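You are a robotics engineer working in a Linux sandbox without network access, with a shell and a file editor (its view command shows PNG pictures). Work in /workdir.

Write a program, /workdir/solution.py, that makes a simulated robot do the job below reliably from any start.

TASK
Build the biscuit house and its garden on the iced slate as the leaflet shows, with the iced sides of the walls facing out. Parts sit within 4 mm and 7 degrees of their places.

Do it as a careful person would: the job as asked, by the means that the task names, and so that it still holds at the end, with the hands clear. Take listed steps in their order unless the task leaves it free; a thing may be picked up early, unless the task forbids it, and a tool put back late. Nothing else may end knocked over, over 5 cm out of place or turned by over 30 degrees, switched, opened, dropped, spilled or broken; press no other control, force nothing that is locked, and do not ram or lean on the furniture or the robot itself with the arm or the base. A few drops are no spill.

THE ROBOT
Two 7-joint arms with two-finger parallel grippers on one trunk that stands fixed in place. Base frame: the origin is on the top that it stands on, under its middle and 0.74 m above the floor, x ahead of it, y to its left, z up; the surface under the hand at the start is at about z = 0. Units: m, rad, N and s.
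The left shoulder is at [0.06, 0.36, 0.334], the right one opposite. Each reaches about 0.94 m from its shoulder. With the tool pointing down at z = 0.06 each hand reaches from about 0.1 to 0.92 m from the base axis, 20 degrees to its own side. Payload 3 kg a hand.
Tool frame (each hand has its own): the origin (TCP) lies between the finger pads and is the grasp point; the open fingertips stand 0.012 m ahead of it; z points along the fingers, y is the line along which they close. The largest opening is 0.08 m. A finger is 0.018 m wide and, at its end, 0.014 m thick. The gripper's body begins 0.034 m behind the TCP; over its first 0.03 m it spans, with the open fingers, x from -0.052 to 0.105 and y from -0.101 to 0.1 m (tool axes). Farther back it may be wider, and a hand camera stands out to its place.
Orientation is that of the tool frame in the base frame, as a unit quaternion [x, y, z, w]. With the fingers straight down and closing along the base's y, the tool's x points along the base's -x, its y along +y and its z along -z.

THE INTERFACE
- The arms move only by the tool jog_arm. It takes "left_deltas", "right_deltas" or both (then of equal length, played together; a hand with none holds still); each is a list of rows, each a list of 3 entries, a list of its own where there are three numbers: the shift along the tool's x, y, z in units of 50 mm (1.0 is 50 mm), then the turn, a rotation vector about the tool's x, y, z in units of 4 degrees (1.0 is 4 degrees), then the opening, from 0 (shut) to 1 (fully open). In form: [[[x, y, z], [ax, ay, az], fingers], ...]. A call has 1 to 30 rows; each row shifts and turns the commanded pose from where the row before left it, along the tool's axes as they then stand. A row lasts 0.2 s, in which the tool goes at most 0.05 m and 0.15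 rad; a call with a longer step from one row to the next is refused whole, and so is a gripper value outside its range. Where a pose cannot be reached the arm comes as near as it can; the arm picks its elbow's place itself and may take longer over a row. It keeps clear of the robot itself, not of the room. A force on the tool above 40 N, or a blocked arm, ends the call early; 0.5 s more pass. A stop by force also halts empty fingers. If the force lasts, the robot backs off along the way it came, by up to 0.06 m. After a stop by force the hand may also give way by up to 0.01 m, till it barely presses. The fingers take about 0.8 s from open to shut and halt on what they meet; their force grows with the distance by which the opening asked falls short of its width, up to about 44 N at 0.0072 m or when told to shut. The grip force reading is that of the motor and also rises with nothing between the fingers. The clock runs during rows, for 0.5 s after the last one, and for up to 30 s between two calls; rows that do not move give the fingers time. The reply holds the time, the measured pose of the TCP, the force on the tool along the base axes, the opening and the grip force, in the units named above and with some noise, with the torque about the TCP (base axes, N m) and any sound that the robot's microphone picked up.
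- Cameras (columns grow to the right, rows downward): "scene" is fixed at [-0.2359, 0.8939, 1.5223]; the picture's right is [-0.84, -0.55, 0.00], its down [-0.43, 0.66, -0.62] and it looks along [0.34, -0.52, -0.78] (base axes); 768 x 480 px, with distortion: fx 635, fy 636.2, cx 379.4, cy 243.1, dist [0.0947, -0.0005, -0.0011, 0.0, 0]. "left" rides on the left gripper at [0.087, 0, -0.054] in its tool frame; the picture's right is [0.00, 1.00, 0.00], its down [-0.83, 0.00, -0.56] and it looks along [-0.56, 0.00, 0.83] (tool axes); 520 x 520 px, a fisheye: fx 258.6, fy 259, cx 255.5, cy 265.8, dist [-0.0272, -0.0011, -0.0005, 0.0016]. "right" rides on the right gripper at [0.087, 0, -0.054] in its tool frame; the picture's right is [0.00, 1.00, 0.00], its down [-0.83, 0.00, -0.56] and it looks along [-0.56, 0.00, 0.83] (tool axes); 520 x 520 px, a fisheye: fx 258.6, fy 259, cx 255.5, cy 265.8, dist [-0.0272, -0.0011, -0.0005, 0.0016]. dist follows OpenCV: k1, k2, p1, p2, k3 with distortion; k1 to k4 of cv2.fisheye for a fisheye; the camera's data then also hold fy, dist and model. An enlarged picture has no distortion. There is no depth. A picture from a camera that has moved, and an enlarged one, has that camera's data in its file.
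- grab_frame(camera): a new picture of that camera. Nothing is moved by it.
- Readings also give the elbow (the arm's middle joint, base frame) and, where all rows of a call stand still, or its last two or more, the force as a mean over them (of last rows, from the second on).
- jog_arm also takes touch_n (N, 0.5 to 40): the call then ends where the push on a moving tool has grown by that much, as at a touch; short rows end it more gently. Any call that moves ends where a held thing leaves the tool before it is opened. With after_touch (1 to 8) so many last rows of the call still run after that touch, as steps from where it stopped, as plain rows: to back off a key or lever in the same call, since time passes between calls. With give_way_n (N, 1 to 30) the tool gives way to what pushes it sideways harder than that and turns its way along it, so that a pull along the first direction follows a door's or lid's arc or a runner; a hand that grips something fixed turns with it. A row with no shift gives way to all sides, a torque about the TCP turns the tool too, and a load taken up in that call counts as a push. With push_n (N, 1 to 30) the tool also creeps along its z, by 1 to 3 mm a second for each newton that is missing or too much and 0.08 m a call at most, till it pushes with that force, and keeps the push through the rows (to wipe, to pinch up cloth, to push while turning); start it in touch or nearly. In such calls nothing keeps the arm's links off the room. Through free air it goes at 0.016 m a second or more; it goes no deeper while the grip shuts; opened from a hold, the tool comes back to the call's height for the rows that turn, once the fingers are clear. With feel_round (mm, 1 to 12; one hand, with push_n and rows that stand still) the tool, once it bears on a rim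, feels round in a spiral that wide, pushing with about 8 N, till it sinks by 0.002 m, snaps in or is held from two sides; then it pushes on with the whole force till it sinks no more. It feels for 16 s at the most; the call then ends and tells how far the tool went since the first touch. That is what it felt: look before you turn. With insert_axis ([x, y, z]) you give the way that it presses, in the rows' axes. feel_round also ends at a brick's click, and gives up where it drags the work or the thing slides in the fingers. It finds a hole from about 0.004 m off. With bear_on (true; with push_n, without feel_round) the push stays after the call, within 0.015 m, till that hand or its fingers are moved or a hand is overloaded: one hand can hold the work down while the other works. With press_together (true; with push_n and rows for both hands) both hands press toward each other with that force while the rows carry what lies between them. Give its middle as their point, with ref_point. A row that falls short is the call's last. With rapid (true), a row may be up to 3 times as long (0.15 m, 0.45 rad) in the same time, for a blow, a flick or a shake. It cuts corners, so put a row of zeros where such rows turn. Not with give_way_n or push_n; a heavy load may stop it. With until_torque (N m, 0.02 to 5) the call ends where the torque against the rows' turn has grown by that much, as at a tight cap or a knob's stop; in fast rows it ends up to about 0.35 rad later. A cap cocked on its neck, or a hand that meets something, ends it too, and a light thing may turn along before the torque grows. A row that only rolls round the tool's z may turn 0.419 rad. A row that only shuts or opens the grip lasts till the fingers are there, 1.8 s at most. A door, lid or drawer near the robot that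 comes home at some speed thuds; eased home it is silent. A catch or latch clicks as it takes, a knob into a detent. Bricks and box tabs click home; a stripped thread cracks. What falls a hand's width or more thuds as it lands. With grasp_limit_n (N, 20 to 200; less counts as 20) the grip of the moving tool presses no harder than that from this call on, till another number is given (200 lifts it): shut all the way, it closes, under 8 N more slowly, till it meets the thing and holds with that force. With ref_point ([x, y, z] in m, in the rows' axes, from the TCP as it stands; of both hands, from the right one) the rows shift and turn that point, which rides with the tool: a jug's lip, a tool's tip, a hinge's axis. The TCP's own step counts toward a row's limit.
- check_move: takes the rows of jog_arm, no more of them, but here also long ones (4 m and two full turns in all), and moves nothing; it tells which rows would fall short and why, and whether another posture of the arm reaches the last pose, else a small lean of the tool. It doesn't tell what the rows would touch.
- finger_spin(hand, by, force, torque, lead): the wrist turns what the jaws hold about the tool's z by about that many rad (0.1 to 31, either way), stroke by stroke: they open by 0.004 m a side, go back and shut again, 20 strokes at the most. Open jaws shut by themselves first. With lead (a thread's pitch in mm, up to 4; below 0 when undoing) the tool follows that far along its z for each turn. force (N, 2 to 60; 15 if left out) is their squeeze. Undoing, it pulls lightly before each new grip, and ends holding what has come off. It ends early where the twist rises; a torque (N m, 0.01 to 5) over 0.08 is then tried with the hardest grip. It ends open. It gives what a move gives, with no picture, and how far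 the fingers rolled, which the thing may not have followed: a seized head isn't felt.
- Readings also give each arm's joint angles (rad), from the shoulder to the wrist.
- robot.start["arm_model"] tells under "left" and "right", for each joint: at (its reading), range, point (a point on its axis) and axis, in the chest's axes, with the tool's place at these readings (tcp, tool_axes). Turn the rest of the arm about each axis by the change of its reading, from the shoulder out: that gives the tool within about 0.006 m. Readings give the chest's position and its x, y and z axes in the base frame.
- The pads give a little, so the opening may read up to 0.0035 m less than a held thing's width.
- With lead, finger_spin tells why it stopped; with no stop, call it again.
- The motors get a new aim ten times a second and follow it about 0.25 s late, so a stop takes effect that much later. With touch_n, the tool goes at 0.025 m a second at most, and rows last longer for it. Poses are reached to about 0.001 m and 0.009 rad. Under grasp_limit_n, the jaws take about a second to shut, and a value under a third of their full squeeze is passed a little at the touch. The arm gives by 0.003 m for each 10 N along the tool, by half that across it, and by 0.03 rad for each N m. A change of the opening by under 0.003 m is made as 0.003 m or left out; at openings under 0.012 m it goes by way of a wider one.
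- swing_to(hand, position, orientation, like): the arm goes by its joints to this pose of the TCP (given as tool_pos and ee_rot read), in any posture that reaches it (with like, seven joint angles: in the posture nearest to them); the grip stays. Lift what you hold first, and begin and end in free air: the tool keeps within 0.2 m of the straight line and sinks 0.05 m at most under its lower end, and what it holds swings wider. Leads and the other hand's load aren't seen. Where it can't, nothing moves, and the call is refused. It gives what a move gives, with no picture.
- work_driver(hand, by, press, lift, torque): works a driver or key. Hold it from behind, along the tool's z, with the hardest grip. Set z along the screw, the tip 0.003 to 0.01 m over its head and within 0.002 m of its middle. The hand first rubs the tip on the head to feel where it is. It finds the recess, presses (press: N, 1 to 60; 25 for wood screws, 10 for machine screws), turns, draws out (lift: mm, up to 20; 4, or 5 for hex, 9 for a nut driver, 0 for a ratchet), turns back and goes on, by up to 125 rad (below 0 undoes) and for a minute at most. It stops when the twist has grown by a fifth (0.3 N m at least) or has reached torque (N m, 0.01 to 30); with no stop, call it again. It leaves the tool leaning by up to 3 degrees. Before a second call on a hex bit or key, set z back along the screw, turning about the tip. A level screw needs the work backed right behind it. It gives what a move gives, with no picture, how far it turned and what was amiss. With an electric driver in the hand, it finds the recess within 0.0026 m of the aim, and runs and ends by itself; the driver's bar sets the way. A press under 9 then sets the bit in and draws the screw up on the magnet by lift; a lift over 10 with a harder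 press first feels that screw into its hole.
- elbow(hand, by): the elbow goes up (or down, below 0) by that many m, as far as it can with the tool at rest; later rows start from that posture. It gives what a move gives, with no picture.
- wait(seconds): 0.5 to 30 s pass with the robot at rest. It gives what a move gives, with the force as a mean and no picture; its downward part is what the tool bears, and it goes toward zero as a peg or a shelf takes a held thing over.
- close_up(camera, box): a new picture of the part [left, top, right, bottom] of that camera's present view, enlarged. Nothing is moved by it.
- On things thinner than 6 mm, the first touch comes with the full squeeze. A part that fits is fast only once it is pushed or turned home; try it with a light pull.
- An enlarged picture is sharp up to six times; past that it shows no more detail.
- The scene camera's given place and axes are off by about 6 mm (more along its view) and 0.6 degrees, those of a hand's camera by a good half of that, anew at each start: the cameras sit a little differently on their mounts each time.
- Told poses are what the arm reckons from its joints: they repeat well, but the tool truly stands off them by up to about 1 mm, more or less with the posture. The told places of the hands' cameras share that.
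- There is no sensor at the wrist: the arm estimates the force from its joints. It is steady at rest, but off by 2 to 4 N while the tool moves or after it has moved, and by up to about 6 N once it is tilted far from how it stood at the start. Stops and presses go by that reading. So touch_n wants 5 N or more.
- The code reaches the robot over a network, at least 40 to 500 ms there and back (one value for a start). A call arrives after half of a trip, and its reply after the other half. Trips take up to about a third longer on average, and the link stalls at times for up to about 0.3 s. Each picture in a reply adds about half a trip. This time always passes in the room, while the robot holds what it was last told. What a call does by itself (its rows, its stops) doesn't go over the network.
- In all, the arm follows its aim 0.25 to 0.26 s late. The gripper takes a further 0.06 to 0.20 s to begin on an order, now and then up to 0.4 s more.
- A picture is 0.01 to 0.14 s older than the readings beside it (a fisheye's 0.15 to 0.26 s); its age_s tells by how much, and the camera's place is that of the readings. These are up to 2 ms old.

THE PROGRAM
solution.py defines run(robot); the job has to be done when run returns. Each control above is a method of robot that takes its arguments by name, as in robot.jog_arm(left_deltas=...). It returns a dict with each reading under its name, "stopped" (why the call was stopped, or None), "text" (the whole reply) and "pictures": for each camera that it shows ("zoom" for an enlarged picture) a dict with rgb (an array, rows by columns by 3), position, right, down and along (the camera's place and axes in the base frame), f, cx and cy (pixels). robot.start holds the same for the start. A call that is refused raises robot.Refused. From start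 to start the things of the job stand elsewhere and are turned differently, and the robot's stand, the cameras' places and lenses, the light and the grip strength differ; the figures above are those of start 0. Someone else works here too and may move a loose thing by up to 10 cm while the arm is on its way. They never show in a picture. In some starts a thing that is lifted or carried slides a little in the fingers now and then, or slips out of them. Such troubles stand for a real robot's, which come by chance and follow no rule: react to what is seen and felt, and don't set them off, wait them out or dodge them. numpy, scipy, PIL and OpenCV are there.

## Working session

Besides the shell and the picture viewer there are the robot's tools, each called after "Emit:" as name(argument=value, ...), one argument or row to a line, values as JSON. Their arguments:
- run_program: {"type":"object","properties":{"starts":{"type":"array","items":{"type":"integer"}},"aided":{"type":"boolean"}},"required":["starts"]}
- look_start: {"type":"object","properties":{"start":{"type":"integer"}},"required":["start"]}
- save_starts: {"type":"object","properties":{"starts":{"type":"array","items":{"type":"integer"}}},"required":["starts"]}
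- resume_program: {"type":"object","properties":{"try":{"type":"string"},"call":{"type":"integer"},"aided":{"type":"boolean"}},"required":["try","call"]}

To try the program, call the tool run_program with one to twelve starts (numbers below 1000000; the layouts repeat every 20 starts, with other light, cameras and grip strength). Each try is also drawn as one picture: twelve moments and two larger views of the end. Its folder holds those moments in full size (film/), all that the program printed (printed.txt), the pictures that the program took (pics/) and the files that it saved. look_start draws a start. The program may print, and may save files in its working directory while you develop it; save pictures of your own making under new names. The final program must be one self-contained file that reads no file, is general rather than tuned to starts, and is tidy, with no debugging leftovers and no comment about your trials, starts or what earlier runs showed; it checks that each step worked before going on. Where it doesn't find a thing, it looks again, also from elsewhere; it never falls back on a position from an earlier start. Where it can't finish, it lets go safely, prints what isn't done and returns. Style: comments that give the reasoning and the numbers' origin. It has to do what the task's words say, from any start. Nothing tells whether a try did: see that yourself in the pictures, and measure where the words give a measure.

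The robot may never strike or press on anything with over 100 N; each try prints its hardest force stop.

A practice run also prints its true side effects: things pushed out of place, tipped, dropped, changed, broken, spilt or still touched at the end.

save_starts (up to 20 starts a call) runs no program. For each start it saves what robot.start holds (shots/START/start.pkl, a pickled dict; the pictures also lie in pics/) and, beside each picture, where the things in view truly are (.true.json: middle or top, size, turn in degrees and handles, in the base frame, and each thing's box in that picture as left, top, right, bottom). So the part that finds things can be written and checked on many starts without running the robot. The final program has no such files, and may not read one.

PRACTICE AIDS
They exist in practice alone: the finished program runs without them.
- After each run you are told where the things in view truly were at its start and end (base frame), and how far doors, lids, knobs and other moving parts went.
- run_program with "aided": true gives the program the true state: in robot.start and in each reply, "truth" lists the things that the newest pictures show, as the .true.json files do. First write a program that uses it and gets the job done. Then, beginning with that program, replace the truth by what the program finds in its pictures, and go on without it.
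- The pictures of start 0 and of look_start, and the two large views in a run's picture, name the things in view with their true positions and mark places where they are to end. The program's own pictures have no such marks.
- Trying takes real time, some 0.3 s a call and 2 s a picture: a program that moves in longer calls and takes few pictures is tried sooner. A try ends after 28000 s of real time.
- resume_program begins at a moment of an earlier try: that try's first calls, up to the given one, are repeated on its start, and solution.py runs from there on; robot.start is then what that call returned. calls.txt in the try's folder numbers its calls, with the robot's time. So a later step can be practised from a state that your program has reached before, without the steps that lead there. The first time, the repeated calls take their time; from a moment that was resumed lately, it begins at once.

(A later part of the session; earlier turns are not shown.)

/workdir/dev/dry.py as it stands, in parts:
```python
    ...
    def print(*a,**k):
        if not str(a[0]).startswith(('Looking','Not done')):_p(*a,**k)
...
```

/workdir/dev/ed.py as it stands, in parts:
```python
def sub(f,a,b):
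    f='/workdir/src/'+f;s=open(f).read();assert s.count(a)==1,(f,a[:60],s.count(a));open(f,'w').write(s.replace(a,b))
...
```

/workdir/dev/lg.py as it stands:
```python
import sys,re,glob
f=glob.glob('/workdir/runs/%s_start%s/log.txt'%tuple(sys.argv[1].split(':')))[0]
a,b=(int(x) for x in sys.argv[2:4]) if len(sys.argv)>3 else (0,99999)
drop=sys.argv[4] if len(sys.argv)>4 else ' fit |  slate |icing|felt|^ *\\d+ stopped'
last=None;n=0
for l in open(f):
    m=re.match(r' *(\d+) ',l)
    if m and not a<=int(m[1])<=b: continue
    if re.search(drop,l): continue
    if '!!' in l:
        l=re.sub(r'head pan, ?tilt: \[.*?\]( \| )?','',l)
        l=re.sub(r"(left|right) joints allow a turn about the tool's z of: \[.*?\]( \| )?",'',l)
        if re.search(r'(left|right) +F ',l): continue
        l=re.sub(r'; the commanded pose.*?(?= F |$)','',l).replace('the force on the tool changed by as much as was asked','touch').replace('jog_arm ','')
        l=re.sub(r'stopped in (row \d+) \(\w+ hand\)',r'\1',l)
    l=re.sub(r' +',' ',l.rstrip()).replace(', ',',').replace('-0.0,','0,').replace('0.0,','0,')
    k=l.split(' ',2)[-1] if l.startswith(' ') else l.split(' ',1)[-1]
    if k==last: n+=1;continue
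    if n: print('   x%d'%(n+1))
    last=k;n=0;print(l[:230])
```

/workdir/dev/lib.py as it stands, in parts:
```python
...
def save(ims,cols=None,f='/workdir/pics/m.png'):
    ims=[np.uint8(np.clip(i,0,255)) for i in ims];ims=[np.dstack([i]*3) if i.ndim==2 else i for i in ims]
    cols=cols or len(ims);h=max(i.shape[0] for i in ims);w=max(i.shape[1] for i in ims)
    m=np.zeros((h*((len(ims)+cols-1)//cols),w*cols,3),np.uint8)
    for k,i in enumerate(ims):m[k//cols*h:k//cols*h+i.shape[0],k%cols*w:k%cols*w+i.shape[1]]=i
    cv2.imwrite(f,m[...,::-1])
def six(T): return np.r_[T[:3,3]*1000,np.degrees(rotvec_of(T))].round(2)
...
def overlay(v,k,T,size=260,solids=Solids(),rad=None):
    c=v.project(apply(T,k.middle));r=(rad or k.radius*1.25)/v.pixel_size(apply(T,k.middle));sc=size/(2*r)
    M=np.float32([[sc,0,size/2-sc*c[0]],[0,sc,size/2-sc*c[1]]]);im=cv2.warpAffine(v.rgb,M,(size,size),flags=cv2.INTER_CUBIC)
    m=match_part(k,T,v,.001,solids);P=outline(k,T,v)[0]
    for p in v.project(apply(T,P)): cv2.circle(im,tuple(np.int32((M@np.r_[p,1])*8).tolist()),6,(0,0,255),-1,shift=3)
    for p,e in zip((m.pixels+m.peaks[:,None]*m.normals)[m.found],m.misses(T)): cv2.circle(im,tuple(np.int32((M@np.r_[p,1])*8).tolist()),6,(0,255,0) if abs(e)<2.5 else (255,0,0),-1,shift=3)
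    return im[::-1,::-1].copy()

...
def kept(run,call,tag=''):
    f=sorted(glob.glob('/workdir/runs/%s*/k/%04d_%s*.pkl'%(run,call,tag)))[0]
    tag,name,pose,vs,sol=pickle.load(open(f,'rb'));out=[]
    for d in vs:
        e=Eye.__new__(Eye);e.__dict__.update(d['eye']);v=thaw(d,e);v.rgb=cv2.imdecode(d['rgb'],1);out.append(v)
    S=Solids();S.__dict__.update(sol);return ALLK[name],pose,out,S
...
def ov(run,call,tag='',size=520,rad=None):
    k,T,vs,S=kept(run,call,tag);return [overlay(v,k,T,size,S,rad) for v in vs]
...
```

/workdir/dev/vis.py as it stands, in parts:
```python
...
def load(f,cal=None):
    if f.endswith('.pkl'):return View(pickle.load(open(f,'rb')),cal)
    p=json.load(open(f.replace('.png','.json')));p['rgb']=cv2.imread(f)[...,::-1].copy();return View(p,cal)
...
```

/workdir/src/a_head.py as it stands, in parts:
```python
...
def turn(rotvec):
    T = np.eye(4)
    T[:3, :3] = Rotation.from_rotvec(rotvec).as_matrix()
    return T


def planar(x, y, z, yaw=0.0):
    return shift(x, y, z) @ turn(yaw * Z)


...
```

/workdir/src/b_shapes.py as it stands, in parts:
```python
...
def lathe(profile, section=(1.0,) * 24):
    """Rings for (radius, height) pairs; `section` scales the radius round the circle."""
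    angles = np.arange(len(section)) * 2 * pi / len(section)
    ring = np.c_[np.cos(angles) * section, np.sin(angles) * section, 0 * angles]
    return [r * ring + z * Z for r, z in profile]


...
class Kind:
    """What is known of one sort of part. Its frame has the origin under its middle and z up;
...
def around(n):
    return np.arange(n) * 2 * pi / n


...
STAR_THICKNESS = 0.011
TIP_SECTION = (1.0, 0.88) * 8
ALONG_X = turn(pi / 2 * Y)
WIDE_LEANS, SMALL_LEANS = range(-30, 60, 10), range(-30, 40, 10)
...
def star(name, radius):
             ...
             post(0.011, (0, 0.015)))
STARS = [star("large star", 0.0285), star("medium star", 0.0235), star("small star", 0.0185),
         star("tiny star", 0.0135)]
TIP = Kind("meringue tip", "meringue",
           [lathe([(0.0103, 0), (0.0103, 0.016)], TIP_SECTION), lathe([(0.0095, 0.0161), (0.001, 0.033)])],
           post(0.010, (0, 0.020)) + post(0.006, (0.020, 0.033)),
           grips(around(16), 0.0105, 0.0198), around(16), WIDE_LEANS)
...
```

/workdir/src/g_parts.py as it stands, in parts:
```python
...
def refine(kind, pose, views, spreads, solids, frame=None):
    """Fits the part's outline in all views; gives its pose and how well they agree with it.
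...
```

View /workdir/pics/m.png

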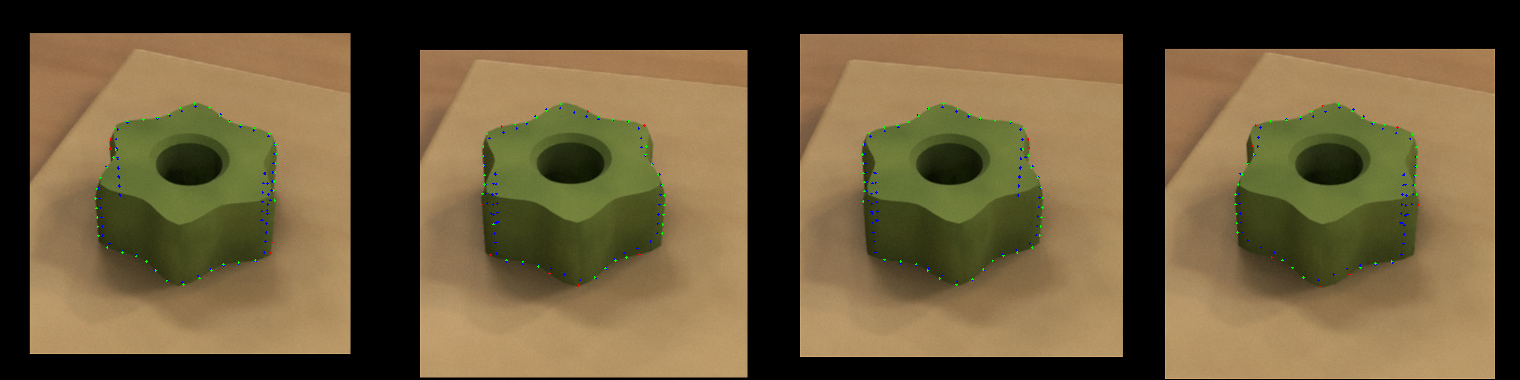

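```bash
cd /workdir; cat src/d_view.py; sed -n 1,110p src/f_slate.py
```

```text
# ---------------------------------------------------------------- pictures

IMAGE_CIRCLE = 270      # px; the fisheye's picture is black beyond about 285
FISHEYE_OFFSET = (-0.4, -0.13)      # px; by this much it differs from its own enlargements

# Colours with the icing taken as white: log(R/G), log(G/B) and log(G), then the spread of each.
# They were measured on the parts and the bench under several lights, and hardly differ between those.
COLOURS = {"biscuit": ((0.44, 0.49, -0.8), (0.06, 0.08, 0.5)),
           "wafer": ((0.22, 0.47, -0.4), (0.05, 0.05, 0.4)),
           "chocolate": ((0.28, 0.14, -1.4), (0.085, 0.095, 0.35)),
           "green": ((-0.22, 0.67, -0.7), (0.08, 0.16, 0.6)),
           "meringue": ((0.08, 0.53, -0.4), (0.04, 0.09, 0.5)),
           "sugar": ((0.02, 0.04, -0.3), (0.07, 0.06, 0.45)),
           "red": ((1.0, -0.02, -1.2), (0.3, 0.12, 0.6)),
           "board": ((0.155, 0.28, -0.5), (0.035, 0.04, 0.5)),
           "table": ((0.24, 0.33, -0.6), (0.035, 0.045, 0.5))}


class Lens:
    """A hand camera's projection: the fisheye, or the plain pinhole of an enlarged picture."""

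    def __init__(self, picture):
        self.focal = np.array([picture["f"], picture.get("fy", picture["f"])])
        self.centre = np.array([picture["cx"], picture["cy"]])
        self.size = np.array(picture["rgb"].shape[1::-1])
        self.bend = None
        if picture.get("model") == "fisheye":
            self.bend = np.r_[picture["dist"][::-1], 1]
            self.centre += FISHEYE_OFFSET

    def project(self, local):
        if self.bend is None:
            return self.centre + self.focal * local[..., :2] / np.maximum(local[..., 2:], 1e-3)
        side = norm(local[..., :2], axis=-1, keepdims=True) + 1e-12
        angle = np.arctan2(side, local[..., 2:])
        return self.centre + self.focal * local[..., :2] * angle * np.polyval(self.bend, angle ** 2) / side

    def rays(self, pixels):
        flat = (pixels - self.centre) / self.focal
        if self.bend is None:
            return unit(np.concatenate([flat, np.ones_like(flat[..., :1])], -1))
        angle = bent = norm(flat, axis=-1, keepdims=True)
        for _ in range(5):
            angle = bent / np.polyval(self.bend, angle ** 2)
        return np.concatenate([unit(flat) * np.sin(angle), np.cos(angle)], -1)

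    def covers(self, pixels, margin=2):
        inside = ((pixels > margin) & (pixels < self.size - 1 - margin)).all(-1)
        return inside if self.bend is None else inside & (norm(pixels - self.centre, axis=-1) < IMAGE_CIRCLE)


def camera_pose(picture):
    T = shift(*picture["position"])
    T[:3, :3] = Rotation.from_matrix(np.c_[picture["right"], picture["down"], picture["along"]]).as_matrix()
    return T


def sample(image, pixels):
    """The image at these pixels, interpolated. (OpenCV takes 32767 points a row at most.)"""
    flat = np.float32(pixels).reshape(-1, 2)
    rows = np.resize(flat, (len(flat) // 4096 + 1, 4096, 2))
    values = cv2.remap(image, rows, None, cv2.INTER_LINEAR, borderMode=cv2.BORDER_REPLICATE)
    return values.reshape(-1, *image.shape[2:])[:len(flat)].reshape(pixels.shape[:-1] + image.shape[2:])


class View:
    """A picture with its camera, and the robot's own bodies as they stood when it was taken."""

    def __init__(self, picture, eye, robot_bodies):
        self.rgb, self.lens, self.eye, self.robot_bodies = picture["rgb"], Lens(picture), eye, robot_bodies
        self.told = camera_pose(picture)
        self.tool = self.told @ inv(eye.mount)

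    @property
    def camera(self):
        return self.told @ self.eye.correction

    @property
    def position(self):
        return self.camera[:3, 3]

    def open_pixels(self):
        """1 where the picture shows the room, 0 where the robot is in the way."""
        coarse = np.stack(np.meshgrid(*(np.arange(2.5, n, 6) for n in self.lens.size)), -1)
        rays = self.lens.rays(coarse.reshape(-1, 2)) @ self.camera[:3, :3].T
        ends = self.position + rays * np.minimum(1, self.position[2] / np.maximum(-rays[:, 2:], 1e-3))
        hidden = self.robot_bodies.hide(self.position, ends, 0.002).reshape(coarse.shape[:2])
        return np.float32(np.kron(~hidden, np.ones((6, 6))))

    def colour_odds(self):
        """For each colour, how likely each pixel is to be of it rather than of any other."""
        smooth = cv2.GaussianBlur(np.float32(self.rgb), (0, 0), 0.7)
        r, g, b = cv2.split(np.log((smooth + 2) / self.eye.white))
        tints = cv2.merge([r - g, g - b, g])
        burnt = smooth[..., [0, 1, 1]] > 249       # there the true numbers may be any amount higher
        density = {}
        for name, (mean, spread) in COLOURS.items():
            off = (tints - np.float32(mean)) / np.float32(spread)
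            off[burnt & (off < 0)] *= 0.3
            density[name] = np.exp(-0.5 * np.einsum("ijk,ijk->ij", off, off)) / np.float32(np.prod(spread))
        total = sum(density.values()) + 15      # the rest: a colour that is none of these
        yellow = density["wafer"] + density["meringue"]
        for name in ("wafer", "meringue"):      # only their red tells these two apart
            density[name] = np.where(burnt[..., 0], yellow, density[name])
        return {name: np.uint8(255 * d / total) for name, d in density.items()}

    def likeness(self, colours):
        return sum(np.float32(self.colour_odds[name]) for name in colours.split()) / 255

    def project(self, points):
        camera = self.camera
        return self.lens.project((points - camera[:3, 3]) @ camera[:3, :3])

    def is_open(self, pixels):
        return self.lens.covers(pixels) & (sample(self.open_pixels, pixels) > 0.5)

    def pixel_size(self, point):
        """What one pixel measures at that point."""
        return norm(point - self.position) / self.lens.focal[0]

    def sees(self, points, solids=Solids()):
        return self.lens.covers(self.project(points)) & ~(self.robot_bodies + solids).hide(self.position, points)


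class Eye:
    """A hand camera: where it is said to sit on the tool, and what calibration adds to that."""

    def __init__(self, picture, tool):
        self.lens, self.mount = Lens(picture), inv(tool) @ camera_pose(picture)
        self.correction = np.eye(4)
        self.white = np.ones(3, np.float32)

    def box_round(self, points, tool):
        """The square of the fisheye's picture that holds these points; 90 px is the sharpest."""
        pixels = self.lens.project(apply(inv(tool @ self.mount @ self.correction), points))
        low, high = pixels.min(0), pixels.max(0)
        half = np.clip((high - low).max() / 2 + 4, 45, self.lens.size.min() / 2)
        middle = np.clip((low + high) / 2, half, self.lens.size - half)
        return [int(v) for v in np.r_[middle - half, middle + half]]

# ---------------------------------------------------------------- fitting models to edges

def edge_normals(view, points, tangents, outward):
    """The pixels of edge points, and the edge's outward normals in the picture."""
    pixels = view.project(points)
    normals = unit(view.project(points + 1e-4 * tangents) - pixels)[:, ::-1] * [1, -1]
    return pixels, normals * np.sign(((view.project(points + 1e-4 * outward) - pixels) * normals).sum(1))[:, None]


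def profiles(view, image, points, tangents, outward, reach):
    """The image across each edge point, from inside to outside, averaged a little along the edge.
    Gives the points' pixels, their normals, the offsets along those, and the values there."""
    pixels, normals = edge_normals(view, points, tangents, outward)
    along = normals[:, ::-1] * [1, -1]
    offsets = np.arange(-math.ceil(reach) - 3, math.ceil(reach) + 3.1, 0.5)
    spots = (pixels[:, None, None] + offsets[:, None, None] * normals[:, None, None]
             + np.arange(-2, 3)[:, None] * along[:, None, None])
    return pixels, normals, offsets, sample(image, spots).mean(2)


def slope(values):
    """The rise over 1.5 px along each profile."""
    kernel = np.float32([[-1, -2, -2, 0, 2, 2, 1]]) / 5
    return cv2.filter2D(values, -1, kernel, borderType=cv2.BORDER_REPLICATE)


class Matches:
    """The edge points of a model that one view has in sight, and where it shows them.

    For each point: its place in the model, its pixel and normal at the pose looked at, and the
    strength of the edge at the offsets along that normal, in units of the least that counts.
    The match is the best peak within `reach` pixels, where near ones are preferred.
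    """

    def __init__(self, view, pose, points, pixels, normals, offsets, strength, reach):
        self.view, self.points, self.pixels, self.normals = view, points, pixels, normals
        self.offsets, self.strength = offsets, strength
        middle = strength[:, 1:-1]
        is_peak = (middle >= strength[:, :-2]) & (middle > strength[:, 2:]) & (np.abs(offsets[1:-1]) <= reach)
        rated = is_peak * middle * np.exp(-0.5 * (offsets[1:-1] / reach) ** 2)
        rows, best = np.arange(len(rated)), rated.argmax(1)
        a, b, c = (strength[rows, best + i] for i in range(3))
        self.found = rated[rows, best] > 1
        self.peaks = offsets[best + 1] + 0.25 * np.clip((a - c) / np.minimum(a - 2 * b + c, -1e-9), -1, 1)
        size = norm(apply(pose, points) - view.position, axis=1) / view.lens.focal[0]
        # An edge is good to 0.3 px and the models to 0.25 mm; wide searches are trusted less.
        self.spread = np.sqrt(0.3 ** 2 + (0.00025 / size) ** 2 + (reach / 6) ** 2)

    def offsets_at(self, pose):
        return ((self.view.project(apply(pose, self.points)) - self.pixels) * self.normals).sum(1)

    def misses(self, pose):
        """How far off the model is at this pose, in units of the expected spread."""
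        return ((self.offsets_at(pose) - self.peaks) / self.spread)[self.found]


def best_guess(matches, poses, spreads):
    """The numbers for which the models' `poses` lie on the most edges. Random trials that narrow
    down, unlike a descent, don't get caught on a neighbouring edge."""
    chance, guess = np.random.default_rng(0), np.zeros(len(spreads))
    slopes = [np.array([m.offsets_at(poses(0.1 * step)[i]) - m.offsets_at(poses(0 * step)[i])
                        for step in np.diag(spreads)]) * 10 for i, m in enumerate(matches)]
    for width, blur in ((1.3, 7), (0.7, 5), (0.35, 3), (0.15, 1)):
        trials = np.r_[[guess], guess + width * chance.normal(size=(1500, len(spreads)))]
        scores = -2 * (trials ** 2).sum(1)
        for m, rates in zip(matches, slopes):
            votes = maximum_filter1d(np.maximum(m.strength, 0) / (np.abs(m.strength) + 2), blur)
            columns = np.rint(2 * (trials @ rates - m.offsets[0])).astype(int).clip(0, len(m.offsets) - 1)
            scores += votes[np.arange(len(votes)), columns].sum(1)
        guess = trials[scores.argmax()]
    return guess * spreads


def softened(misses):
    """Residuals whose squares add up to Cauchy's loss, so that wrong matches count little.
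    Neighbouring edge points err together: about four of them are worth one measurement."""
    return 0.5 * np.sign(misses) * np.sqrt(np.log1p(misses ** 2))


def solve(residuals, spreads, start):
    """The numbers that make the residuals least, each held near zero by its expected spread."""
    return spreads * least_squares(lambda u: np.r_[residuals(u * spreads), u], start / spreads,
                                   method="lm", xtol=1e-3, ftol=1e-4, max_nfev=25 * len(spreads)).x


# ---------------------------------------------------------------- the slate and the cameras' calibration

CELL = 0.003
BENCH = np.stack(np.meshgrid(np.arange(0.05, 0.62, CELL), np.arange(-0.64, 0.66, CELL), [0.0],
                             indexing="ij"), -1)[:, :, 0]      # where the hands can work on the table


def from_above(view, image, height):
    """An image of the view laid on the bench at this height, and where that holds."""
    pixels = view.project(BENCH + height * Z)
    return sample(image, pixels), view.is_open(pixels)


def within(x, y, half, grow=0.0, middle=(0, 0)):
    return (np.abs(x - middle[0]) < half[0] + grow) & (np.abs(y - middle[1]) < half[1] + grow)


def match_pattern(image, pattern, turns, radius):
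    """For each spot of the bench, how well a pattern of weights fits the image, and at which turn."""
    half = int(radius / CELL)
    u, v = np.mgrid[-half:half + 1, -half:half + 1] * CELL
    padded = cv2.copyMakeBorder(np.float32(image), half, half, half, half, cv2.BORDER_CONSTANT)
    best, yaws = np.full(image.shape, -np.inf), np.zeros(image.shape)
    for yaw in turns:
```

```bash
cd /workdir/dev; export OMP_NUM_THREADS=1; cat > t60.py <<'E'
from lib import *
ims=[]
for c in (602,606,614,618): 
    k,T,vs,S=kept('021_start58',c)
    for yaw in range(6,25,3):
        P,a=refine(k,planar(.263,-.353,.010,radians(yaw)),vs,[.002,.002,.0005,.002,.002,1e-5],S)
        print(c,yaw,six(P),round(a,2))
        if yaw==15: ims.append(overlay(vs[0],k,P,480,S,.02))
save(ims,4)
E
python t60.py
```

```text
602 6 [ 263.3  -352.68   10.13    0.      0.      6.  ] 0.67
602 9 [ 263.37 -352.43   10.17    0.01    0.      9.  ] 0.69
602 12 [ 263.62 -352.3    10.4     0.      0.01   12.  ] 0.69
602 15 [ 263.65 -352.31   10.47   -0.      0.01   15.  ] 0.69
602 18 [ 263.38 -352.31   10.32   -0.      0.     18.  ] 0.78
602 21 [ 263.12 -352.53   10.08   -0.     -0.     21.  ] 0.71
602 24 [ 262.63 -352.72    9.97   -0.     -0.     24.  ] 0.59
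606 6 [ 261.15 -353.98   10.28    0.      0.      6.  ] 0.55
606 9 [ 261.21 -354.     10.45   -0.      0.      9.  ] 0.58
606 12 [ 261.4  -354.47   10.44   -0.      0.01   12.  ] 0.69
606 15 [ 261.3  -353.18   10.41    0.      0.01   15.  ] 0.65
606 18 [ 261.05 -353.18   10.39   -0.      0.01   18.  ] 0.69
606 21 [ 261.42 -353.93   10.44   -0.      0.     21.  ] 0.53
606 24 [ 261.46 -353.82   10.26   -0.      0.     24.  ] 0.54
614 6 [ 263.56 -353.4     9.97    0.      0.      6.  ] 0.67
614 9 [ 264.08 -353.37   10.08    0.      0.      9.  ] 0.69
614 12 [ 264.42 -353.55   10.28    0.      0.     12.  ] 0.65
614 15 [ 264.4  -352.82   10.27   -0.      0.01   15.  ] 0.76
614 18 [ 264.3  -353.     10.25   -0.      0.     18.  ] 0.71
614 21 [ 264.26 -353.26   10.12   -0.01    0.     21.  ] 0.75
614 24 [ 264.21 -353.07   10.05   -0.      0.     24.  ] 0.59
618 6 [ 262.35 -352.85   10.2     0.      0.      6.  ] 0.54
618 9 [ 262.36 -353.29   10.34    0.      0.      9.  ] 0.59
618 12 [ 262.34 -352.27   10.37    0.      0.     12.  ] 0.65
618 15 [ 262.18 -352.15   10.31    0.      0.     15.  ] 0.59
618 18 [ 262.04 -352.4    10.31   -0.      0.     18.  ] 0.58
618 21 [ 262.22 -352.86   10.28   -0.      0.     21.  ] 0.63
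618 24 [ 262.14 -352.91   10.15   -0.      0.     24.  ] 0.55
```

View /workdir/pics/m.png

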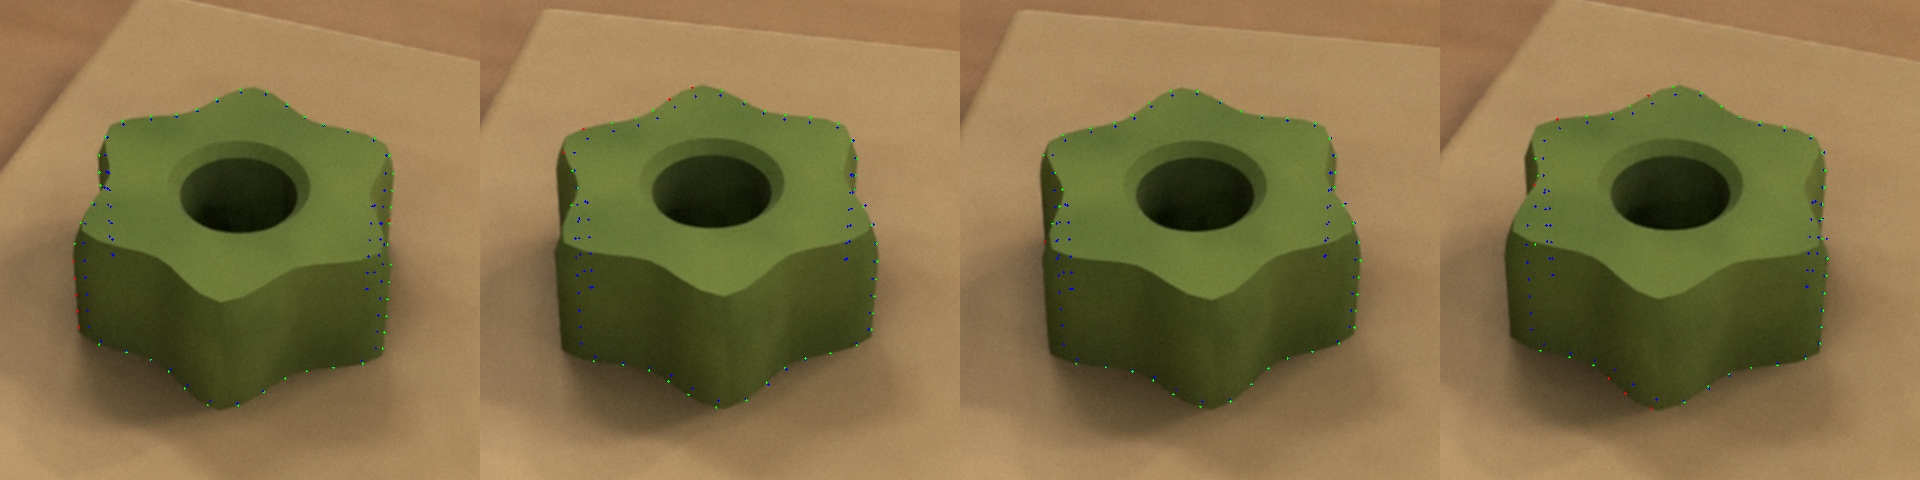

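```bash
cd /workdir/dev; export OMP_NUM_THREADS=1; cat > t61.py <<'E'
from lib import *
R0={'large':.0285,'medium':.0235,'small':.0185,'tiny':.0135}
for nm,r0 in R0.items():
    fs=sorted(glob.glob('/workdir/runs/02[1]*/k/*_confirm_%sstar.pkl'%nm)+glob.glob('/workdir/runs/019*/k/*_confirm_%sstar.pkl'%nm))
    seen=set();fs=[f for f in fs if not (f.split('/')[3] in seen or seen.add(f.split('/')[3]))]
    K=[star('x',r0+d) for d in (-.0003,0,.0003,.0006,.0009)]
    rows=[]
    for f in fs[:10]:
        k,T,vs,S=kept(f.split('/')[3],int(f.split('/')[-1][:4]),'confirm')
        rows.append([refine(kk,T,vs,[.002,.002,.0002,.002,.002,.1],S)[1] for kk in K])
    print(nm,len(rows),np.mean(rows,0).round(2),np.argmax(rows,1))
E
time python t61.py; python - <<'E'
import json,glob
for n in (3,18,7):
  seen=set()
  for f in glob.glob('/workdir/shots/%d/pics/*.true.json'%n):
    for x in json.load(open(f))['things']:
        if 'star' in x['name'] and x['name'] not in seen: seen.add(x['name']);print(x['name'],x['size'],x['yaw'])
E
```

```text
large 10 [0.96 1.   0.98 0.81 0.53] [1 0 1 1 0 0 1 1 1 0]
medium 10 [0.84 0.95 0.97 0.87 0.65] [1 2 2 1 1 1 2 2 1 2]
small 10 [0.7  0.87 1.   0.99 0.7 ] [2 1 2 2 2 2 2 2 2 2]
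tiny 10 [0.48 0.6  0.74 0.9  0.89] [3 3 4 3 3 0 3 3 3 3]
large star biscuit [0.05, 0.05, 0.011] -73.0
medium star biscuit [0.042, 0.042, 0.011] -90.0
small star biscuit [0.033, 0.033, 0.011] -90.0
tiny star biscuit [0.025, 0.025, 0.011] -147.0
large star biscuit [0.05, 0.05, 0.011] -90.0
medium star biscuit [0.042, 0.042, 0.011] 97.0
small star biscuit [0.033, 0.033, 0.011] -90.0
tiny star biscuit [0.025, 0.025, 0.011] 135.0
large star biscuit [0.05, 0.05, 0.011] -90.0
medium star biscuit [0.042, 0.042, 0.011] 137.0
small star biscuit [0.033, 0.033, 0.011] -63.0
tiny star biscuit [0.025, 0.025, 0.011] 16.0
real	0m20.422s
user	0m19.720s
sys	0m0.639s
```

```bash
cd /workdir; export OMP_NUM_THREADS=1; python - <<'E'
import sys;sys.path.insert(0,'dev')
from ed import *
sub('src/b_shapes.py','''STARS = [star("large star", 0.0285), star("medium star", 0.0235), star("small star", 0.0185),
         star("tiny star", 0.0135)]''','''STARS = [star("large star", 0.0285), star("medium star", 0.02375), star("small star", 0.019),
         star("tiny star", 0.01425)]''')
E
cat dev/ed.py; python dev/lg.py 022:51 0 9999 'fit |icing|pinch' | grep -i -m12 'tip'; cat runs/021_*/log.txt | grep ' confirm ' | sed 's/ *[0-9]* *confirm //; s/\[.*//' | python -c "
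import sys,collections,numpy as np
d=collections.defaultdict(list)
for l in sys.stdin:
    w=l.split();d[' '.join(w[:-2])].append([float(w[-2]),float(w[-1])])
for k,v in d.items(): v=np.array(v);print(k,len(v),v.mean(0).round(2),v.min(0))"
```

```text
def sub(f,a,b):
    f='/workdir/src/'+f;s=open(f).read();assert s.count(a)==1,(f,a[:60],s.count(a));open(f,'w').write(s.replace(a,b))
def between(f,a,b,new):
    f='/workdir/src/'+f;s=open(f).read();i=s.index(a);j=s.index(b,i) if b else len(s);open(f,'w').write(s[:i]+new+s[j:])
 380 confirm meringue tip 0.53 0.77 [-1.1 0.2 -0.1 -0.2 5.6 1.0]
 384 confirm meringue tip 0.53 0.78 [0.3 -0.4 -0.1 -0.1 0.5 1.4]
 388 confirm meringue tip 0.53 0.77 [-0.0 -0.0 -0.2 0.0 -0.0 1.0]
 392 confirm meringue tip 0.53 0.77 [0.5 0.4 -0.1 0.1 -0.2 1.3]
 396 confirm meringue tip 0.54 0.79 [0.4 -0.1 -0.1 -0.1 0.2 1.0]
 400 confirm meringue tip 0.54 0.79 [0.6 -0.1 -0.1 -0.0 -0.1 1.4]
 404 confirm meringue tip 0.54 0.79 [0.3 -0.1 -0.1 0.0 -0.1 0.9]
 408 confirm meringue tip 0.55 0.79 [0.6 0.1 -0.1 -0.0 -0.1 1.0]
 412 confirm meringue tip 0.54 0.79 [0.8 -0.4 -0.1 0.0 0.1 1.2]
 416 confirm meringue tip 0.54 0.79 [1.3 0.4 -0.0 -0.1 -0.1 0.5]
 420 confirm meringue tip 0.54 0.79 [0.6 0.1 -0.1 0.1 0.1 1.0]
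 424 confirm meringue tip 0.54 0.79 [0.3 0.1 -0.1 0.1 -0.1 1.1]
round window gable 12 [0.64 0.83] [0.42 0.55]
door gable 11 [0.71 0.88] [0.57 0.73]
wall 20 [0.63 0.77] [0.41 0.57]
roof 21 [0.72 0.99] [0.51 0.94]
wafer roll 21 [0.49 0.74] [0.18 0.51]
chocolate stick 7 [0.84 1.  ] [0.67 1.  ]
large star 9 [0.71 0.89] [0.   0.03]
medium star 14 [0.7  0.95] [0.61 0.82]
small star 5 [0.66 0.87] [0.56 0.82]
tiny star 32 [0.41 0.59] [0.31 0.45]
meringue tip 7 [0.41 0.63] [0.35 0.57]
snowman 3 [0.65 0.98] [0.59 0.96]
fence 2 [0.83 1.  ] [0.82 0.99]Traceback (most recent call last):
  File "<stdin>", line 3, in <module>
  File "/workdir/dev/ed.py", line 2, in sub
    f='/workdir/src/'+f;s=open(f).read();assert s.count(a)==1,(f,a[:60],s.count(a));open(f,'w').write(s.replace(a,b))
                          ~~~~^^^
FileNotFoundError: [Errno 2] No such file or directory: '/workdir/src/src/b_shapes.py'
Traceback (most recent call last):
  File "/workdir/dev/lg.py", line 20, in <module>
    last=k;n=0;print(l[:230])
               ~~~~~^^^^^^^^^
BrokenPipeError: [Errno 32] Broken pipe
```

```bash
cd /workdir; export OMP_NUM_THREADS=1; python - <<'E'
import sys;sys.path.insert(0,'dev')
from ed import *
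sub('b_shapes.py','''STARS = [star("large star", 0.0285), star("medium star", 0.0235), star("small star", 0.0185),
         star("tiny star", 0.0135)]''','''STARS = [star("large star", 0.0285), star("medium star", 0.02375), star("small star", 0.019),
         star("tiny star", 0.01425)]''')
E
cat dev/p5.py; cd dev; cat > t62.py <<'E'
from lib import *
fs=sorted(glob.glob('/workdir/runs/02[12]*/k/*_confirm_meringuetip.pkl'))
seen=set();fs=[f for f in fs if not (f.split('/')[3] in seen or seen.add(f.split('/')[3]))]
ims=[]
for f in fs[:8]:
    print(f);ims+=ov(f.split('/')[3],int(f.split('/')[-1][:4]),'confirm',size=400)
save(ims,4)
E
python t62.py
```

```text
START=int(os.getcwd().split('start')[-1].split('_')[0])
class Done(Trouble):pass
def experiment(self,w,name,shorts,count):
    rng=np.random.default_rng(START);h=self.hand
    def go(o,n):
        self.opening=o
        return self.call('jog_arm',**{h+'_deltas':[[[0,0,0],[0,0,0],o/MAX_GAP]]*n},grasp_limit_n=200)
    for i in range(count):
        n=[1,1,4][i%3] if name=='rigid' else 1 if START%3 else 4
        d=rng.choice([0.0035,0.005,0.008]);s=rng.uniform(*shorts)
        a=go(w-s+d,1);b=go(w-s,n);c=self.call('wait',seconds=0.5)
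        e=self.call('jog_arm',**{h+'_deltas':[[[0,0,-0.002*(-1)**i],[0,0,0],self.opening/MAX_GAP]]*2})
        g=lambda r:'%.1f %.1f'%(1000*r[h+'_finger_gap'],r[h+'_finger_force'])
        note('X',name,n,'%.1f'%(1000*a[h+'_finger_gap']),'%.2f'%(1000*(w-s)),g(b),g(c),g(e),'%.2f'%(b['clock']-a['clock']))
    go(w+0.01,1);self.move(backed_off(self.pose,0.06));raise Done()
_sf=Arm.set_fingers
def sf(self,opening):
    if opening==0: experiment(self,0.0180,'rigid',(-0.0003,0.0022),45)
    _sf(self,opening)
Arm.set_fingers=sf
Arm.pinch=lambda self,w:experiment(self,w,'roll' if w<0.016 else 'tip',(0.0003,0.002) if w<0.016 else (0.0,0.0013),30)
def build(self):
    for kind in (ROOF,ROLL,TIP):
        try:
            part=next(p for p in self.scene.parts if p.kind is kind)
            plan=self.plan(part,[inv(self.scene.slate)@raised(part.pose,h) for h in (0.03,0.02,0.01)])
            while not self.grip(plan,part):pass
        except Done:pass
        except Exception as e:note('FAILED',repr(e))
Builder.build=build
Builder.finish=lambda self:None
/workdir/runs/021_start52/k/0667_confirm_meringuetip.pkl
/workdir/runs/021_start59/k/0792_confirm_meringuetip.pkl
/workdir/runs/021_start65/k/0600_confirm_meringuetip.pkl
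/workdir/runs/022_start43/k/0388_confirm_meringuetip.pkl
/workdir/runs/022_start47/k/0385_confirm_meringuetip.pkl
/workdir/runs/022_start49/k/0378_confirm_meringuetip.pkl
/workdir/runs/022_start51/k/0380_confirm_meringuetip.pkl
```

View /workdir/pics/m.png

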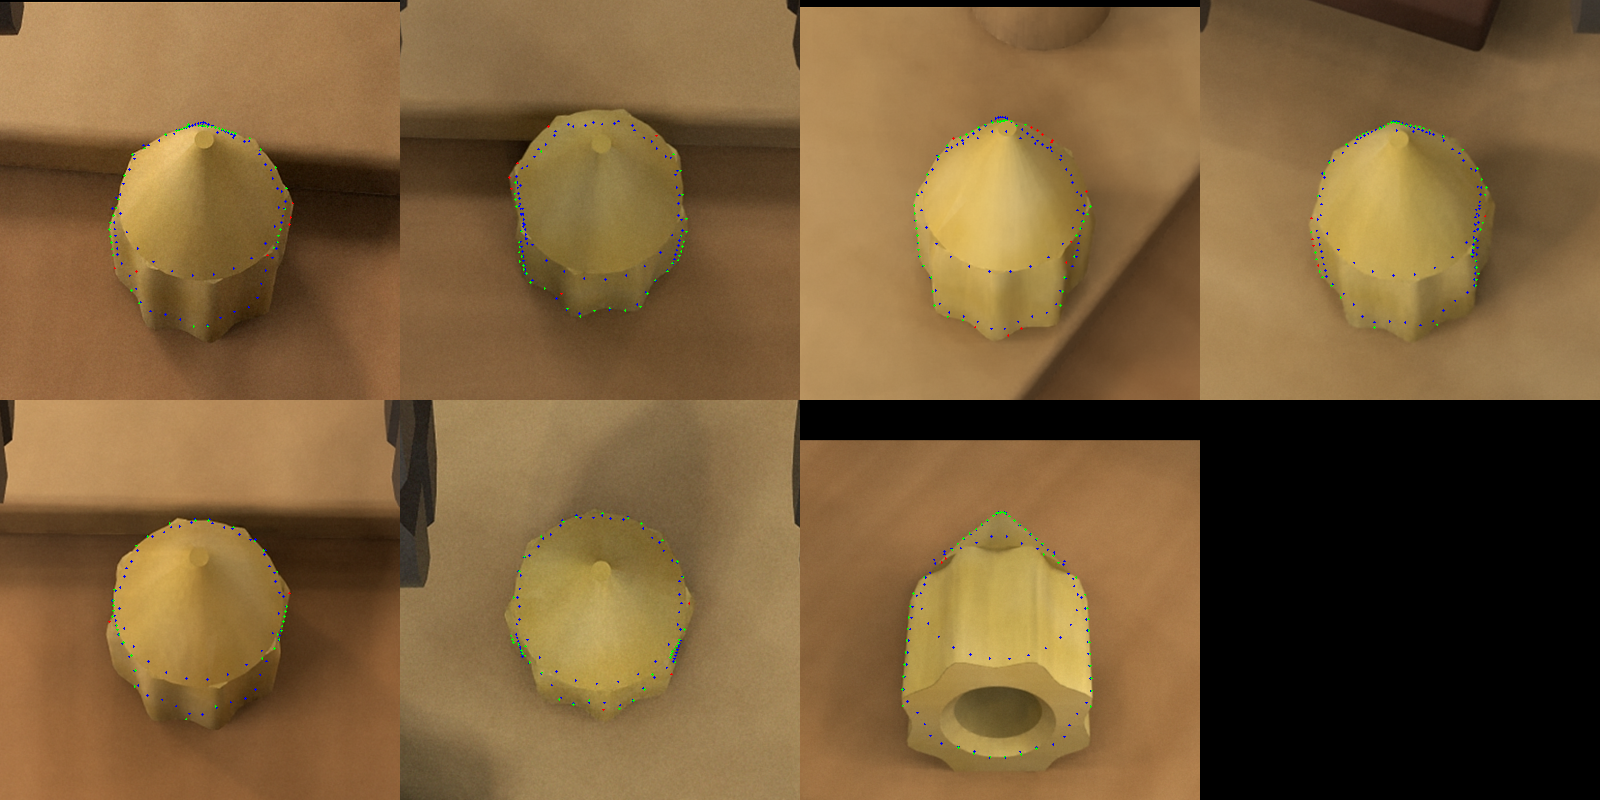

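```bash
cd /workdir/dev; export OMP_NUM_THREADS=1; cat > t63.py <<'E'
from lib import *
fs=sorted(glob.glob('/workdir/runs/02[12]*/k/*_confirm_meringuetip.pkl'))
seen=set();fs=[f for f in fs if not (f.split('/')[3] in seen or seen.add(f.split('/')[3]))]
D=[kept(f.split('/')[3],int(f.split('/')[-1][:4]),'confirm') for f in fs]
def mk(lofts): return Kind('t','meringue',lofts,TIP.solids,[],around(16),[0])
def ev(k,yaws=(0,)):
    out=[]
    for _,T,vs,S in D:
        up=T[2,2]>.9
        out.append(max(refine(k,T@turn(radians(y)*Z),vs,[.002,.002,.0003,.002,.002,.1] if up else [.002,.002,.002,.1,.1,.1],S)[1] for y in yaws))
    return np.round(out,2),round(np.mean(out),2)
for r in (.0102,.0105,.0108):
  for h in (.016,.017,.018):
    print(r,h,ev(mk([lathe([(r,0),(r,h),(.001,.033)])])))
for r,v in ((.011,.88),(.0113,.88),(.0113,.85),(.0116,.85)):
  for h in (.016,.017):
    m=(1+v)/2-.02
    print('rib',r,v,h,ev(mk([lathe([(r,0),(r,h)],(1,m,v,m)*8),lathe([(.0102,h+.0001),(.001,.033)])]),(0,11,22,34)))
E
time python t63.py
```

```text
0.0102 0.016 (array([0.8 , 0.72, 0.8 , 0.68, 0.52, 0.82, 0.88]), np.float64(0.75))
0.0102 0.017 (array([0.62, 0.88, 0.88, 0.78, 0.55, 0.85, 0.91]), np.float64(0.78))
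0.0102 0.018 (array([0.6 , 0.86, 0.8 , 0.76, 0.67, 0.88, 0.88]), np.float64(0.78))
0.0105 0.016 (array([0.68, 0.8 , 0.88, 0.88, 0.65, 0.82, 0.92]), np.float64(0.8))
0.0105 0.017 (array([0.6 , 0.8 , 0.9 , 0.72, 0.65, 0.88, 0.93]), np.float64(0.78))
0.0105 0.018 (array([0.57, 0.76, 0.85, 0.74, 0.67, 0.74, 0.9 ]), np.float64(0.75))
0.0108 0.016 (array([0.68, 0.68, 0.88, 0.8 , 0.68, 0.75, 0.9 ]), np.float64(0.77))
0.0108 0.017 (array([0.62, 0.62, 0.76, 0.7 , 0.57, 0.55, 0.9 ]), np.float64(0.68))
0.0108 0.018 (array([0.6 , 0.71, 0.69, 0.64, 0.55, 0.57, 0.88]), np.float64(0.66))
rib 0.011 0.88 0.016 (array([0.74, 0.96, 0.97, 0.97, 0.74, 0.94, 0.92]), np.float64(0.89))
rib 0.011 0.88 0.017 (array([0.71, 0.94, 0.98, 1.  , 0.75, 0.96, 0.94]), np.float64(0.9))
rib 0.0113 0.88 0.016 (array([0.72, 0.87, 0.96, 0.97, 0.77, 0.92, 0.96]), np.float64(0.88))
rib 0.0113 0.88 0.017 (array([0.67, 0.86, 0.92, 0.9 , 0.75, 0.87, 0.95]), np.float64(0.85))
rib 0.0113 0.85 0.016 (array([0.71, 0.92, 0.98, 0.98, 0.72, 0.95, 0.97]), np.float64(0.89))
rib 0.0113 0.85 0.017 (array([0.67, 0.8 , 0.95, 0.96, 0.71, 0.83, 0.93]), np.float64(0.84))
rib 0.0116 0.85 0.016 (array([0.65, 0.64, 0.86, 0.9 , 0.68, 0.84, 0.85]), np.float64(0.77))
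rib 0.0116 0.85 0.017 (array([0.54, 0.55, 0.81, 0.81, 0.65, 0.75, 0.9 ]), np.float64(0.72))
real	0m24.491s
user	0m23.037s
sys	0m0.241s
```

```bash
cd /workdir; export OMP_NUM_THREADS=1; python - <<'E'
import sys;sys.path.insert(0,'dev')
from ed import *
sub('b_shapes.py','''TIP_SECTION = (1.0, 0.88) * 8
''','')
sub('b_shapes.py','''TIP = Kind("meringue tip", "meringue",
           [lathe([(0.0103, 0), (0.0103, 0.016)], TIP_SECTION), lathe([(0.0095, 0.0161), (0.001, 0.033)])],
''','''TIP = Kind("meringue tip", "meringue", [lathe([(0.0104, 0), (0.0104, 0.0165), (0.001, 0.033)])],
''')
E
grep -h -o 'stopped in row[^;]*left the[^|]*' runs/02*/trace.txt runs/01[89]*/trace.txt | sort | uniq -c | head; grep -h 'left the' runs/02*/log.txt runs/01[89]*/log.txt | cut -c1-250 | head; for s in 48 54 60 52 59; do echo "#### $s"; python dev/lg.py 021:$s 0 9999 'held|slate|fit |icing|watcher|remeasure|loose|confirm|grip|seated|stick \d|JUDGE|stopped|!!' | tail -22 | cut -c1-150; done
```

```text
      2 stopped in row 1 (left hand): the held thing left the tool; the commanded pose is now the measured one']
      3 stopped in row 1 (right hand): the held thing left the tool; the commanded pose is now the measured one']
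      2 stopped in row 2 (left hand): the held thing left the tool; the commanded pose is now the measured one']
      1 stopped in row 2 (right hand): the held thing left the tool; the commanded pose is now the measured one']
      1 stopped in row 3 (left hand): the held thing left the tool; the commanded pose is now the measured one']
      4 stopped in row 4 (left hand): the held thing left the tool; the commanded pose is now the measured one']
      4 stopped in row 4 (right hand): the held thing left the tool; the commanded pose is now the measured one']
 115    !! jog_arm left the left tool went since the first touch: [0.0005, -0.0001, -0.0075] | stopped in row 2 (left hand): it sank and bears again, or is held from two sides; the commanded pose is now the measured one F [0.8, -0.2, -0.7] gap 0.006
 115    !! jog_arm left the left tool went since the first touch: [-0.0007, 0.0006, -0.0079] | stopped in row 2 (left hand): it sank and bears again, or is held from two sides; the commanded pose is now the measured one F [2.4, -0.6, 0.7] gap 0.0056
 324    !! jog_arm left stopped in row 2 (left hand): the held thing left the tool; the commanded pose is now the measured one F [2.6, 2.0, 0.6] gap 0.008
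 326    !! jog_arm right stopped in row 2 (right hand): the held thing left the tool; the commanded pose is now the measured one F [-0.9, 1.1, 1.8] gap 0.0074
  90    !! jog_arm left the left tool went since the first touch: [-0.0004, 0.0005, -0.0081] | stopped in row 2 (left hand): it sank and bears again, or is held from two sides; the commanded pose is now the measured one F [0.3, -0.7, 0.8] gap 0.0059
 117    !! jog_arm left the left tool went since the first touch: [-0.0004, 0.0004, -0.0075] | stopped in row 2 (left hand): it sank and bears again, or is held from two sides; the commanded pose is now the measured one F [-0.2, 1.8, 1.6] gap 0.0062
 175    !! jog_arm left the left tool went since the first touch: [-0.0013, 0.0021, -0.0084] | stopped in row 2 (left hand): it sank and bears again, or is held from two sides; the commanded pose is now the measured one F [-1.1, -0.5, -0.8] gap 0.005
 414    !! jog_arm left stopped in row 4 (left hand): the held thing left the tool; the commanded pose is now the measured one F [-2.8, -3.2, -3.6] gap 0.009
 113    !! jog_arm left the left tool went since the first touch: [0.0005, -0.0001, -0.0077] | stopped in row 2 (left hand): it sank and bears again, or is held from two sides; the commanded pose is now the measured one F [0.1, -1.0, 0.0] gap 0.0057
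 340    !! jog_arm left stopped in row 4 (left hand): the held thing left the tool; the commanded pose is now the measured one F [1.1, 2.4, 1.0] gap 0.0111
#### 48
 220 PLAN roof right 0.38 [0.9 -0.0 22.4 0.0 -165.0 -0.0]
 258 == FILL roof clock 464.1 real 1297
 258 PLAN roof right 0.49 [0.6 -0.6 22.4 -63.5 -153.3 -8.4]
 308 == FILL wafer roll clock 559.0 real 1540
 308 PLAN wafer roll left 2.5 [57.2 -0.0 18.5 -0.0 -140.0 -0.0]
 316 pinch 0.0013 0.0118 4.3
 339 == FILL chocolate stick clock 611.4 real 1679
 339 PLAN chocolate stick right 0.16 [-0.0 -0.0 61.5 -127.3 127.3 0.0]
 374 == FILL large star clock 669.2 real 1844
 374 PLAN large star left 1.52 [1.2 -0.0 16.4 -0.0 -160.0 -0.0]
 407 == FILL medium star clock 738.8 real 2033
 407 TROUBLE no grasp suits the medium star
 456 == FILL medium star clock 825.2 real 2208
 456 TROUBLE no grasp suits the medium star
 502 == FILL medium star clock 912.8 real 2377
 502 TROUBLE no grasp suits the medium star
 548 == FILL medium star clock 1000.7 real 2541
 548 TROUBLE no grasp suits the medium star
 594 == FILL medium star clock 1090.0 real 2728
 594 TROUBLE no grasp suits the medium star
 595 CAP
 595 END real 2738 cpu 224 MB 373
#### 54
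 531 touch [0.5 0.4 98.3 0.0 0.0 0.0]
 566 == FILL medium star clock 1079.7 real 2718
 566 DRAG medium star right 3.27 [0.1 0. 0. ] [183.7 -379.5 42.6 27.7 -121.1 -11.4]
 574 touch [0.8 0.2 98.3 0.0 0.0 0.0]
 609 == FILL medium star clock 1174.5 real 2905
 609 DRAG medium star right 3.27 [0.1 0. 0. ] [183.7 -379.6 42.6 27.7 -121.1 -11.4]
 617 touch [0.6 0.3 99.2 0.0 0.0 0.0]
 651 == FILL medium star clock 1269.2 real 3078
 651 DRAG medium star right 3.25 [0.1 0. 0. ] [183.8 -379.4 42.6 27.7 -121.1 -11.4]
 659 touch [1.1 0.7 97.8 0.0 0.0 0.0]
 694 == FILL medium star clock 1363.3 real 3232
 694 TROUBLE no grasp suits the medium star
 741 == FILL medium star clock 1446.5 real 3378
 741 TROUBLE no grasp suits the medium star
 788 == FILL medium star clock 1530.6 real 3530
 788 TROUBLE no grasp suits the medium star
 835 == FILL medium star clock 1615.8 real 3692
 835 TROUBLE no grasp suits the medium star
 882 == FILL medium star clock 1700.2 real 3840
 882 TROUBLE no grasp suits the medium star
 883 CAP
 883 END real 3844 cpu 310 MB 387
#### 60
 363 pinch 0.0013 0.0117 4.4
 391 == FILL chocolate stick clock 687.4 real 1805
 391 PLAN chocolate stick right 0.18 [-0.0 0.0 61.5 0.0 180.0 -0.0]
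 425 == FILL large star clock 740.9 real 1953
 425 PLAN large star left 1.71 [1.2 0.0 16.4 -177.3 0.0 31.3]
 461 == FILL medium star clock 818.2 real 2157
 461 PLAN medium star right 2.09 [1.1 -1.9 17.0 -71.6 -124.0 -26.1]
 501 == FILL small star clock 894.6 real 2342
 501 PLAN small star right 2.04 [1.7 -0.0 16.9 0.0 -150.0 -0.0]
 534 == FILL tiny star clock 952.4 real 2488
 534 DRAG tiny star right 4.67 [0.097 0.026 0. ] [267.5 -544.8 34.2 93.2 -126.7 35.4]
 542 touch [-0.0 0.2 -0.6 0.0 0.0 0.0]
 581 == FILL tiny star clock 1039.6 real 2662
 581 TROUBLE no grasp suits the tiny star
 626 == FILL tiny star clock 1120.2 real 2835
 626 TROUBLE no grasp suits the tiny star
 671 == FILL tiny star clock 1203.2 real 2993
 671 TROUBLE no grasp suits the tiny star
 716 == FILL tiny star clock 1284.8 real 3160
 716 TROUBLE no grasp suits the tiny star
 717 CAP
 717 END real 3168 cpu 272 MB 365
#### 52
 474 == FILL medium star clock 800.5 real 2137
 474 PLAN medium star right 3.91 [0.9 1.5 16.9 76.4 -132.3 20.5]
 518 == FILL small star clock 874.1 real 2319
 518 PLAN small star left 2.19 [1.2 -0.0 16.4 -177.3 0.0 31.3]
 560 == FILL tiny star clock 958.3 real 2528
 560 PLAN tiny star right 3.06 [1.8 -0.0 16.9 -0.0 -150.0 -0.0]
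 576 refused it found no way there; nothing moved right [-0.328 -0.267 0.223 2.63 0.007 1.152 0.565] [-0.8693 0.1952 1.7207 2.4193 -0.6136 1.7317 0.05
 578 refused it found no way there; nothing moved right [-0.532 -0.033 0.902 2.522 -0.304 1.445 0.309] [-0.8693 0.1952 1.7207 2.4193 -0.6136 1.7317 0.
 614 == FILL meringue tip clock 1044.2 real 2786
 614 TROUBLE no grasp suits the meringue tip
 664 == FILL meringue tip clock 1122.8 real 2949
 664 PLAN meringue tip right 2.34 [0.0 1.2 16.4 116.4 -116.4 20.5]
 667 == FILL meringue tip clock 1135.8 real 2969
 667 TROUBLE no grasp suits the meringue tip
 715 == FILL meringue tip clock 1207.2 real 3102
 715 TROUBLE no grasp suits the meringue tip
 761 == FILL meringue tip clock 1279.8 real 3232
 761 TROUBLE no grasp suits the meringue tip
 807 == FILL meringue tip clock 1352.1 real 3362
 807 TROUBLE no grasp suits the meringue tip
 808 CAP
 808 END real 3363 cpu 278 MB 306
#### 59
 566 == FILL medium star clock 1172.8 real 2876
 566 PLAN medium star right 2.23 [0.9 1.5 16.9 76.4 -132.3 20.5]
 618 == FILL small star clock 1282.6 real 3172
 618 PLAN small star left 1.35 [0.0 -0.0 14.0 -180.0 0.0 0.0]
 658 == FILL tiny star clock 1374.3 real 3372
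 658 PLAN tiny star left 2.71 [1.2 -0.0 16.4 -177.3 0.0 31.3]
 693 == FILL meringue tip clock 1451.8 real 3555
 693 TROUBLE no grasp suits the meringue tip
 741 == FILL meringue tip clock 1539.2 real 3712
 741 TROUBLE no grasp suits the meringue tip
 787 == FILL meringue tip clock 1628.5 real 3869
 787 PLAN meringue tip left 3.53 [-1.6 0.7 16.9 165.3 -32.9 44.3]
 792 == FILL meringue tip clock 1648.0 real 3905
 792 PLAN meringue tip left 2.93 [-1.6 0.7 16.9 165.3 -32.9 44.3]
 803 pinch 0.0013 0.0181 7.8
 827 == FILL fence clock 1709.7 real 4067
 827 PLAN fence left 0.81 [0.0 -1.7 29.9 -110.4 -110.4 -29.6]
 862 == FILL fence clock 1790.7 real 4321
 862 PLAN fence left 0.57 [-0.0 -1.5 29.7 -113.4 -113.4 -25.1]
 900 == FILL snowman clock 1870.6 real 4553
 900 PLAN snowman right 1.98 [0.0 -0.0 38.5 155.9 90.0 -0.0]
 956 END real 4839 cpu 348 MB 385
```

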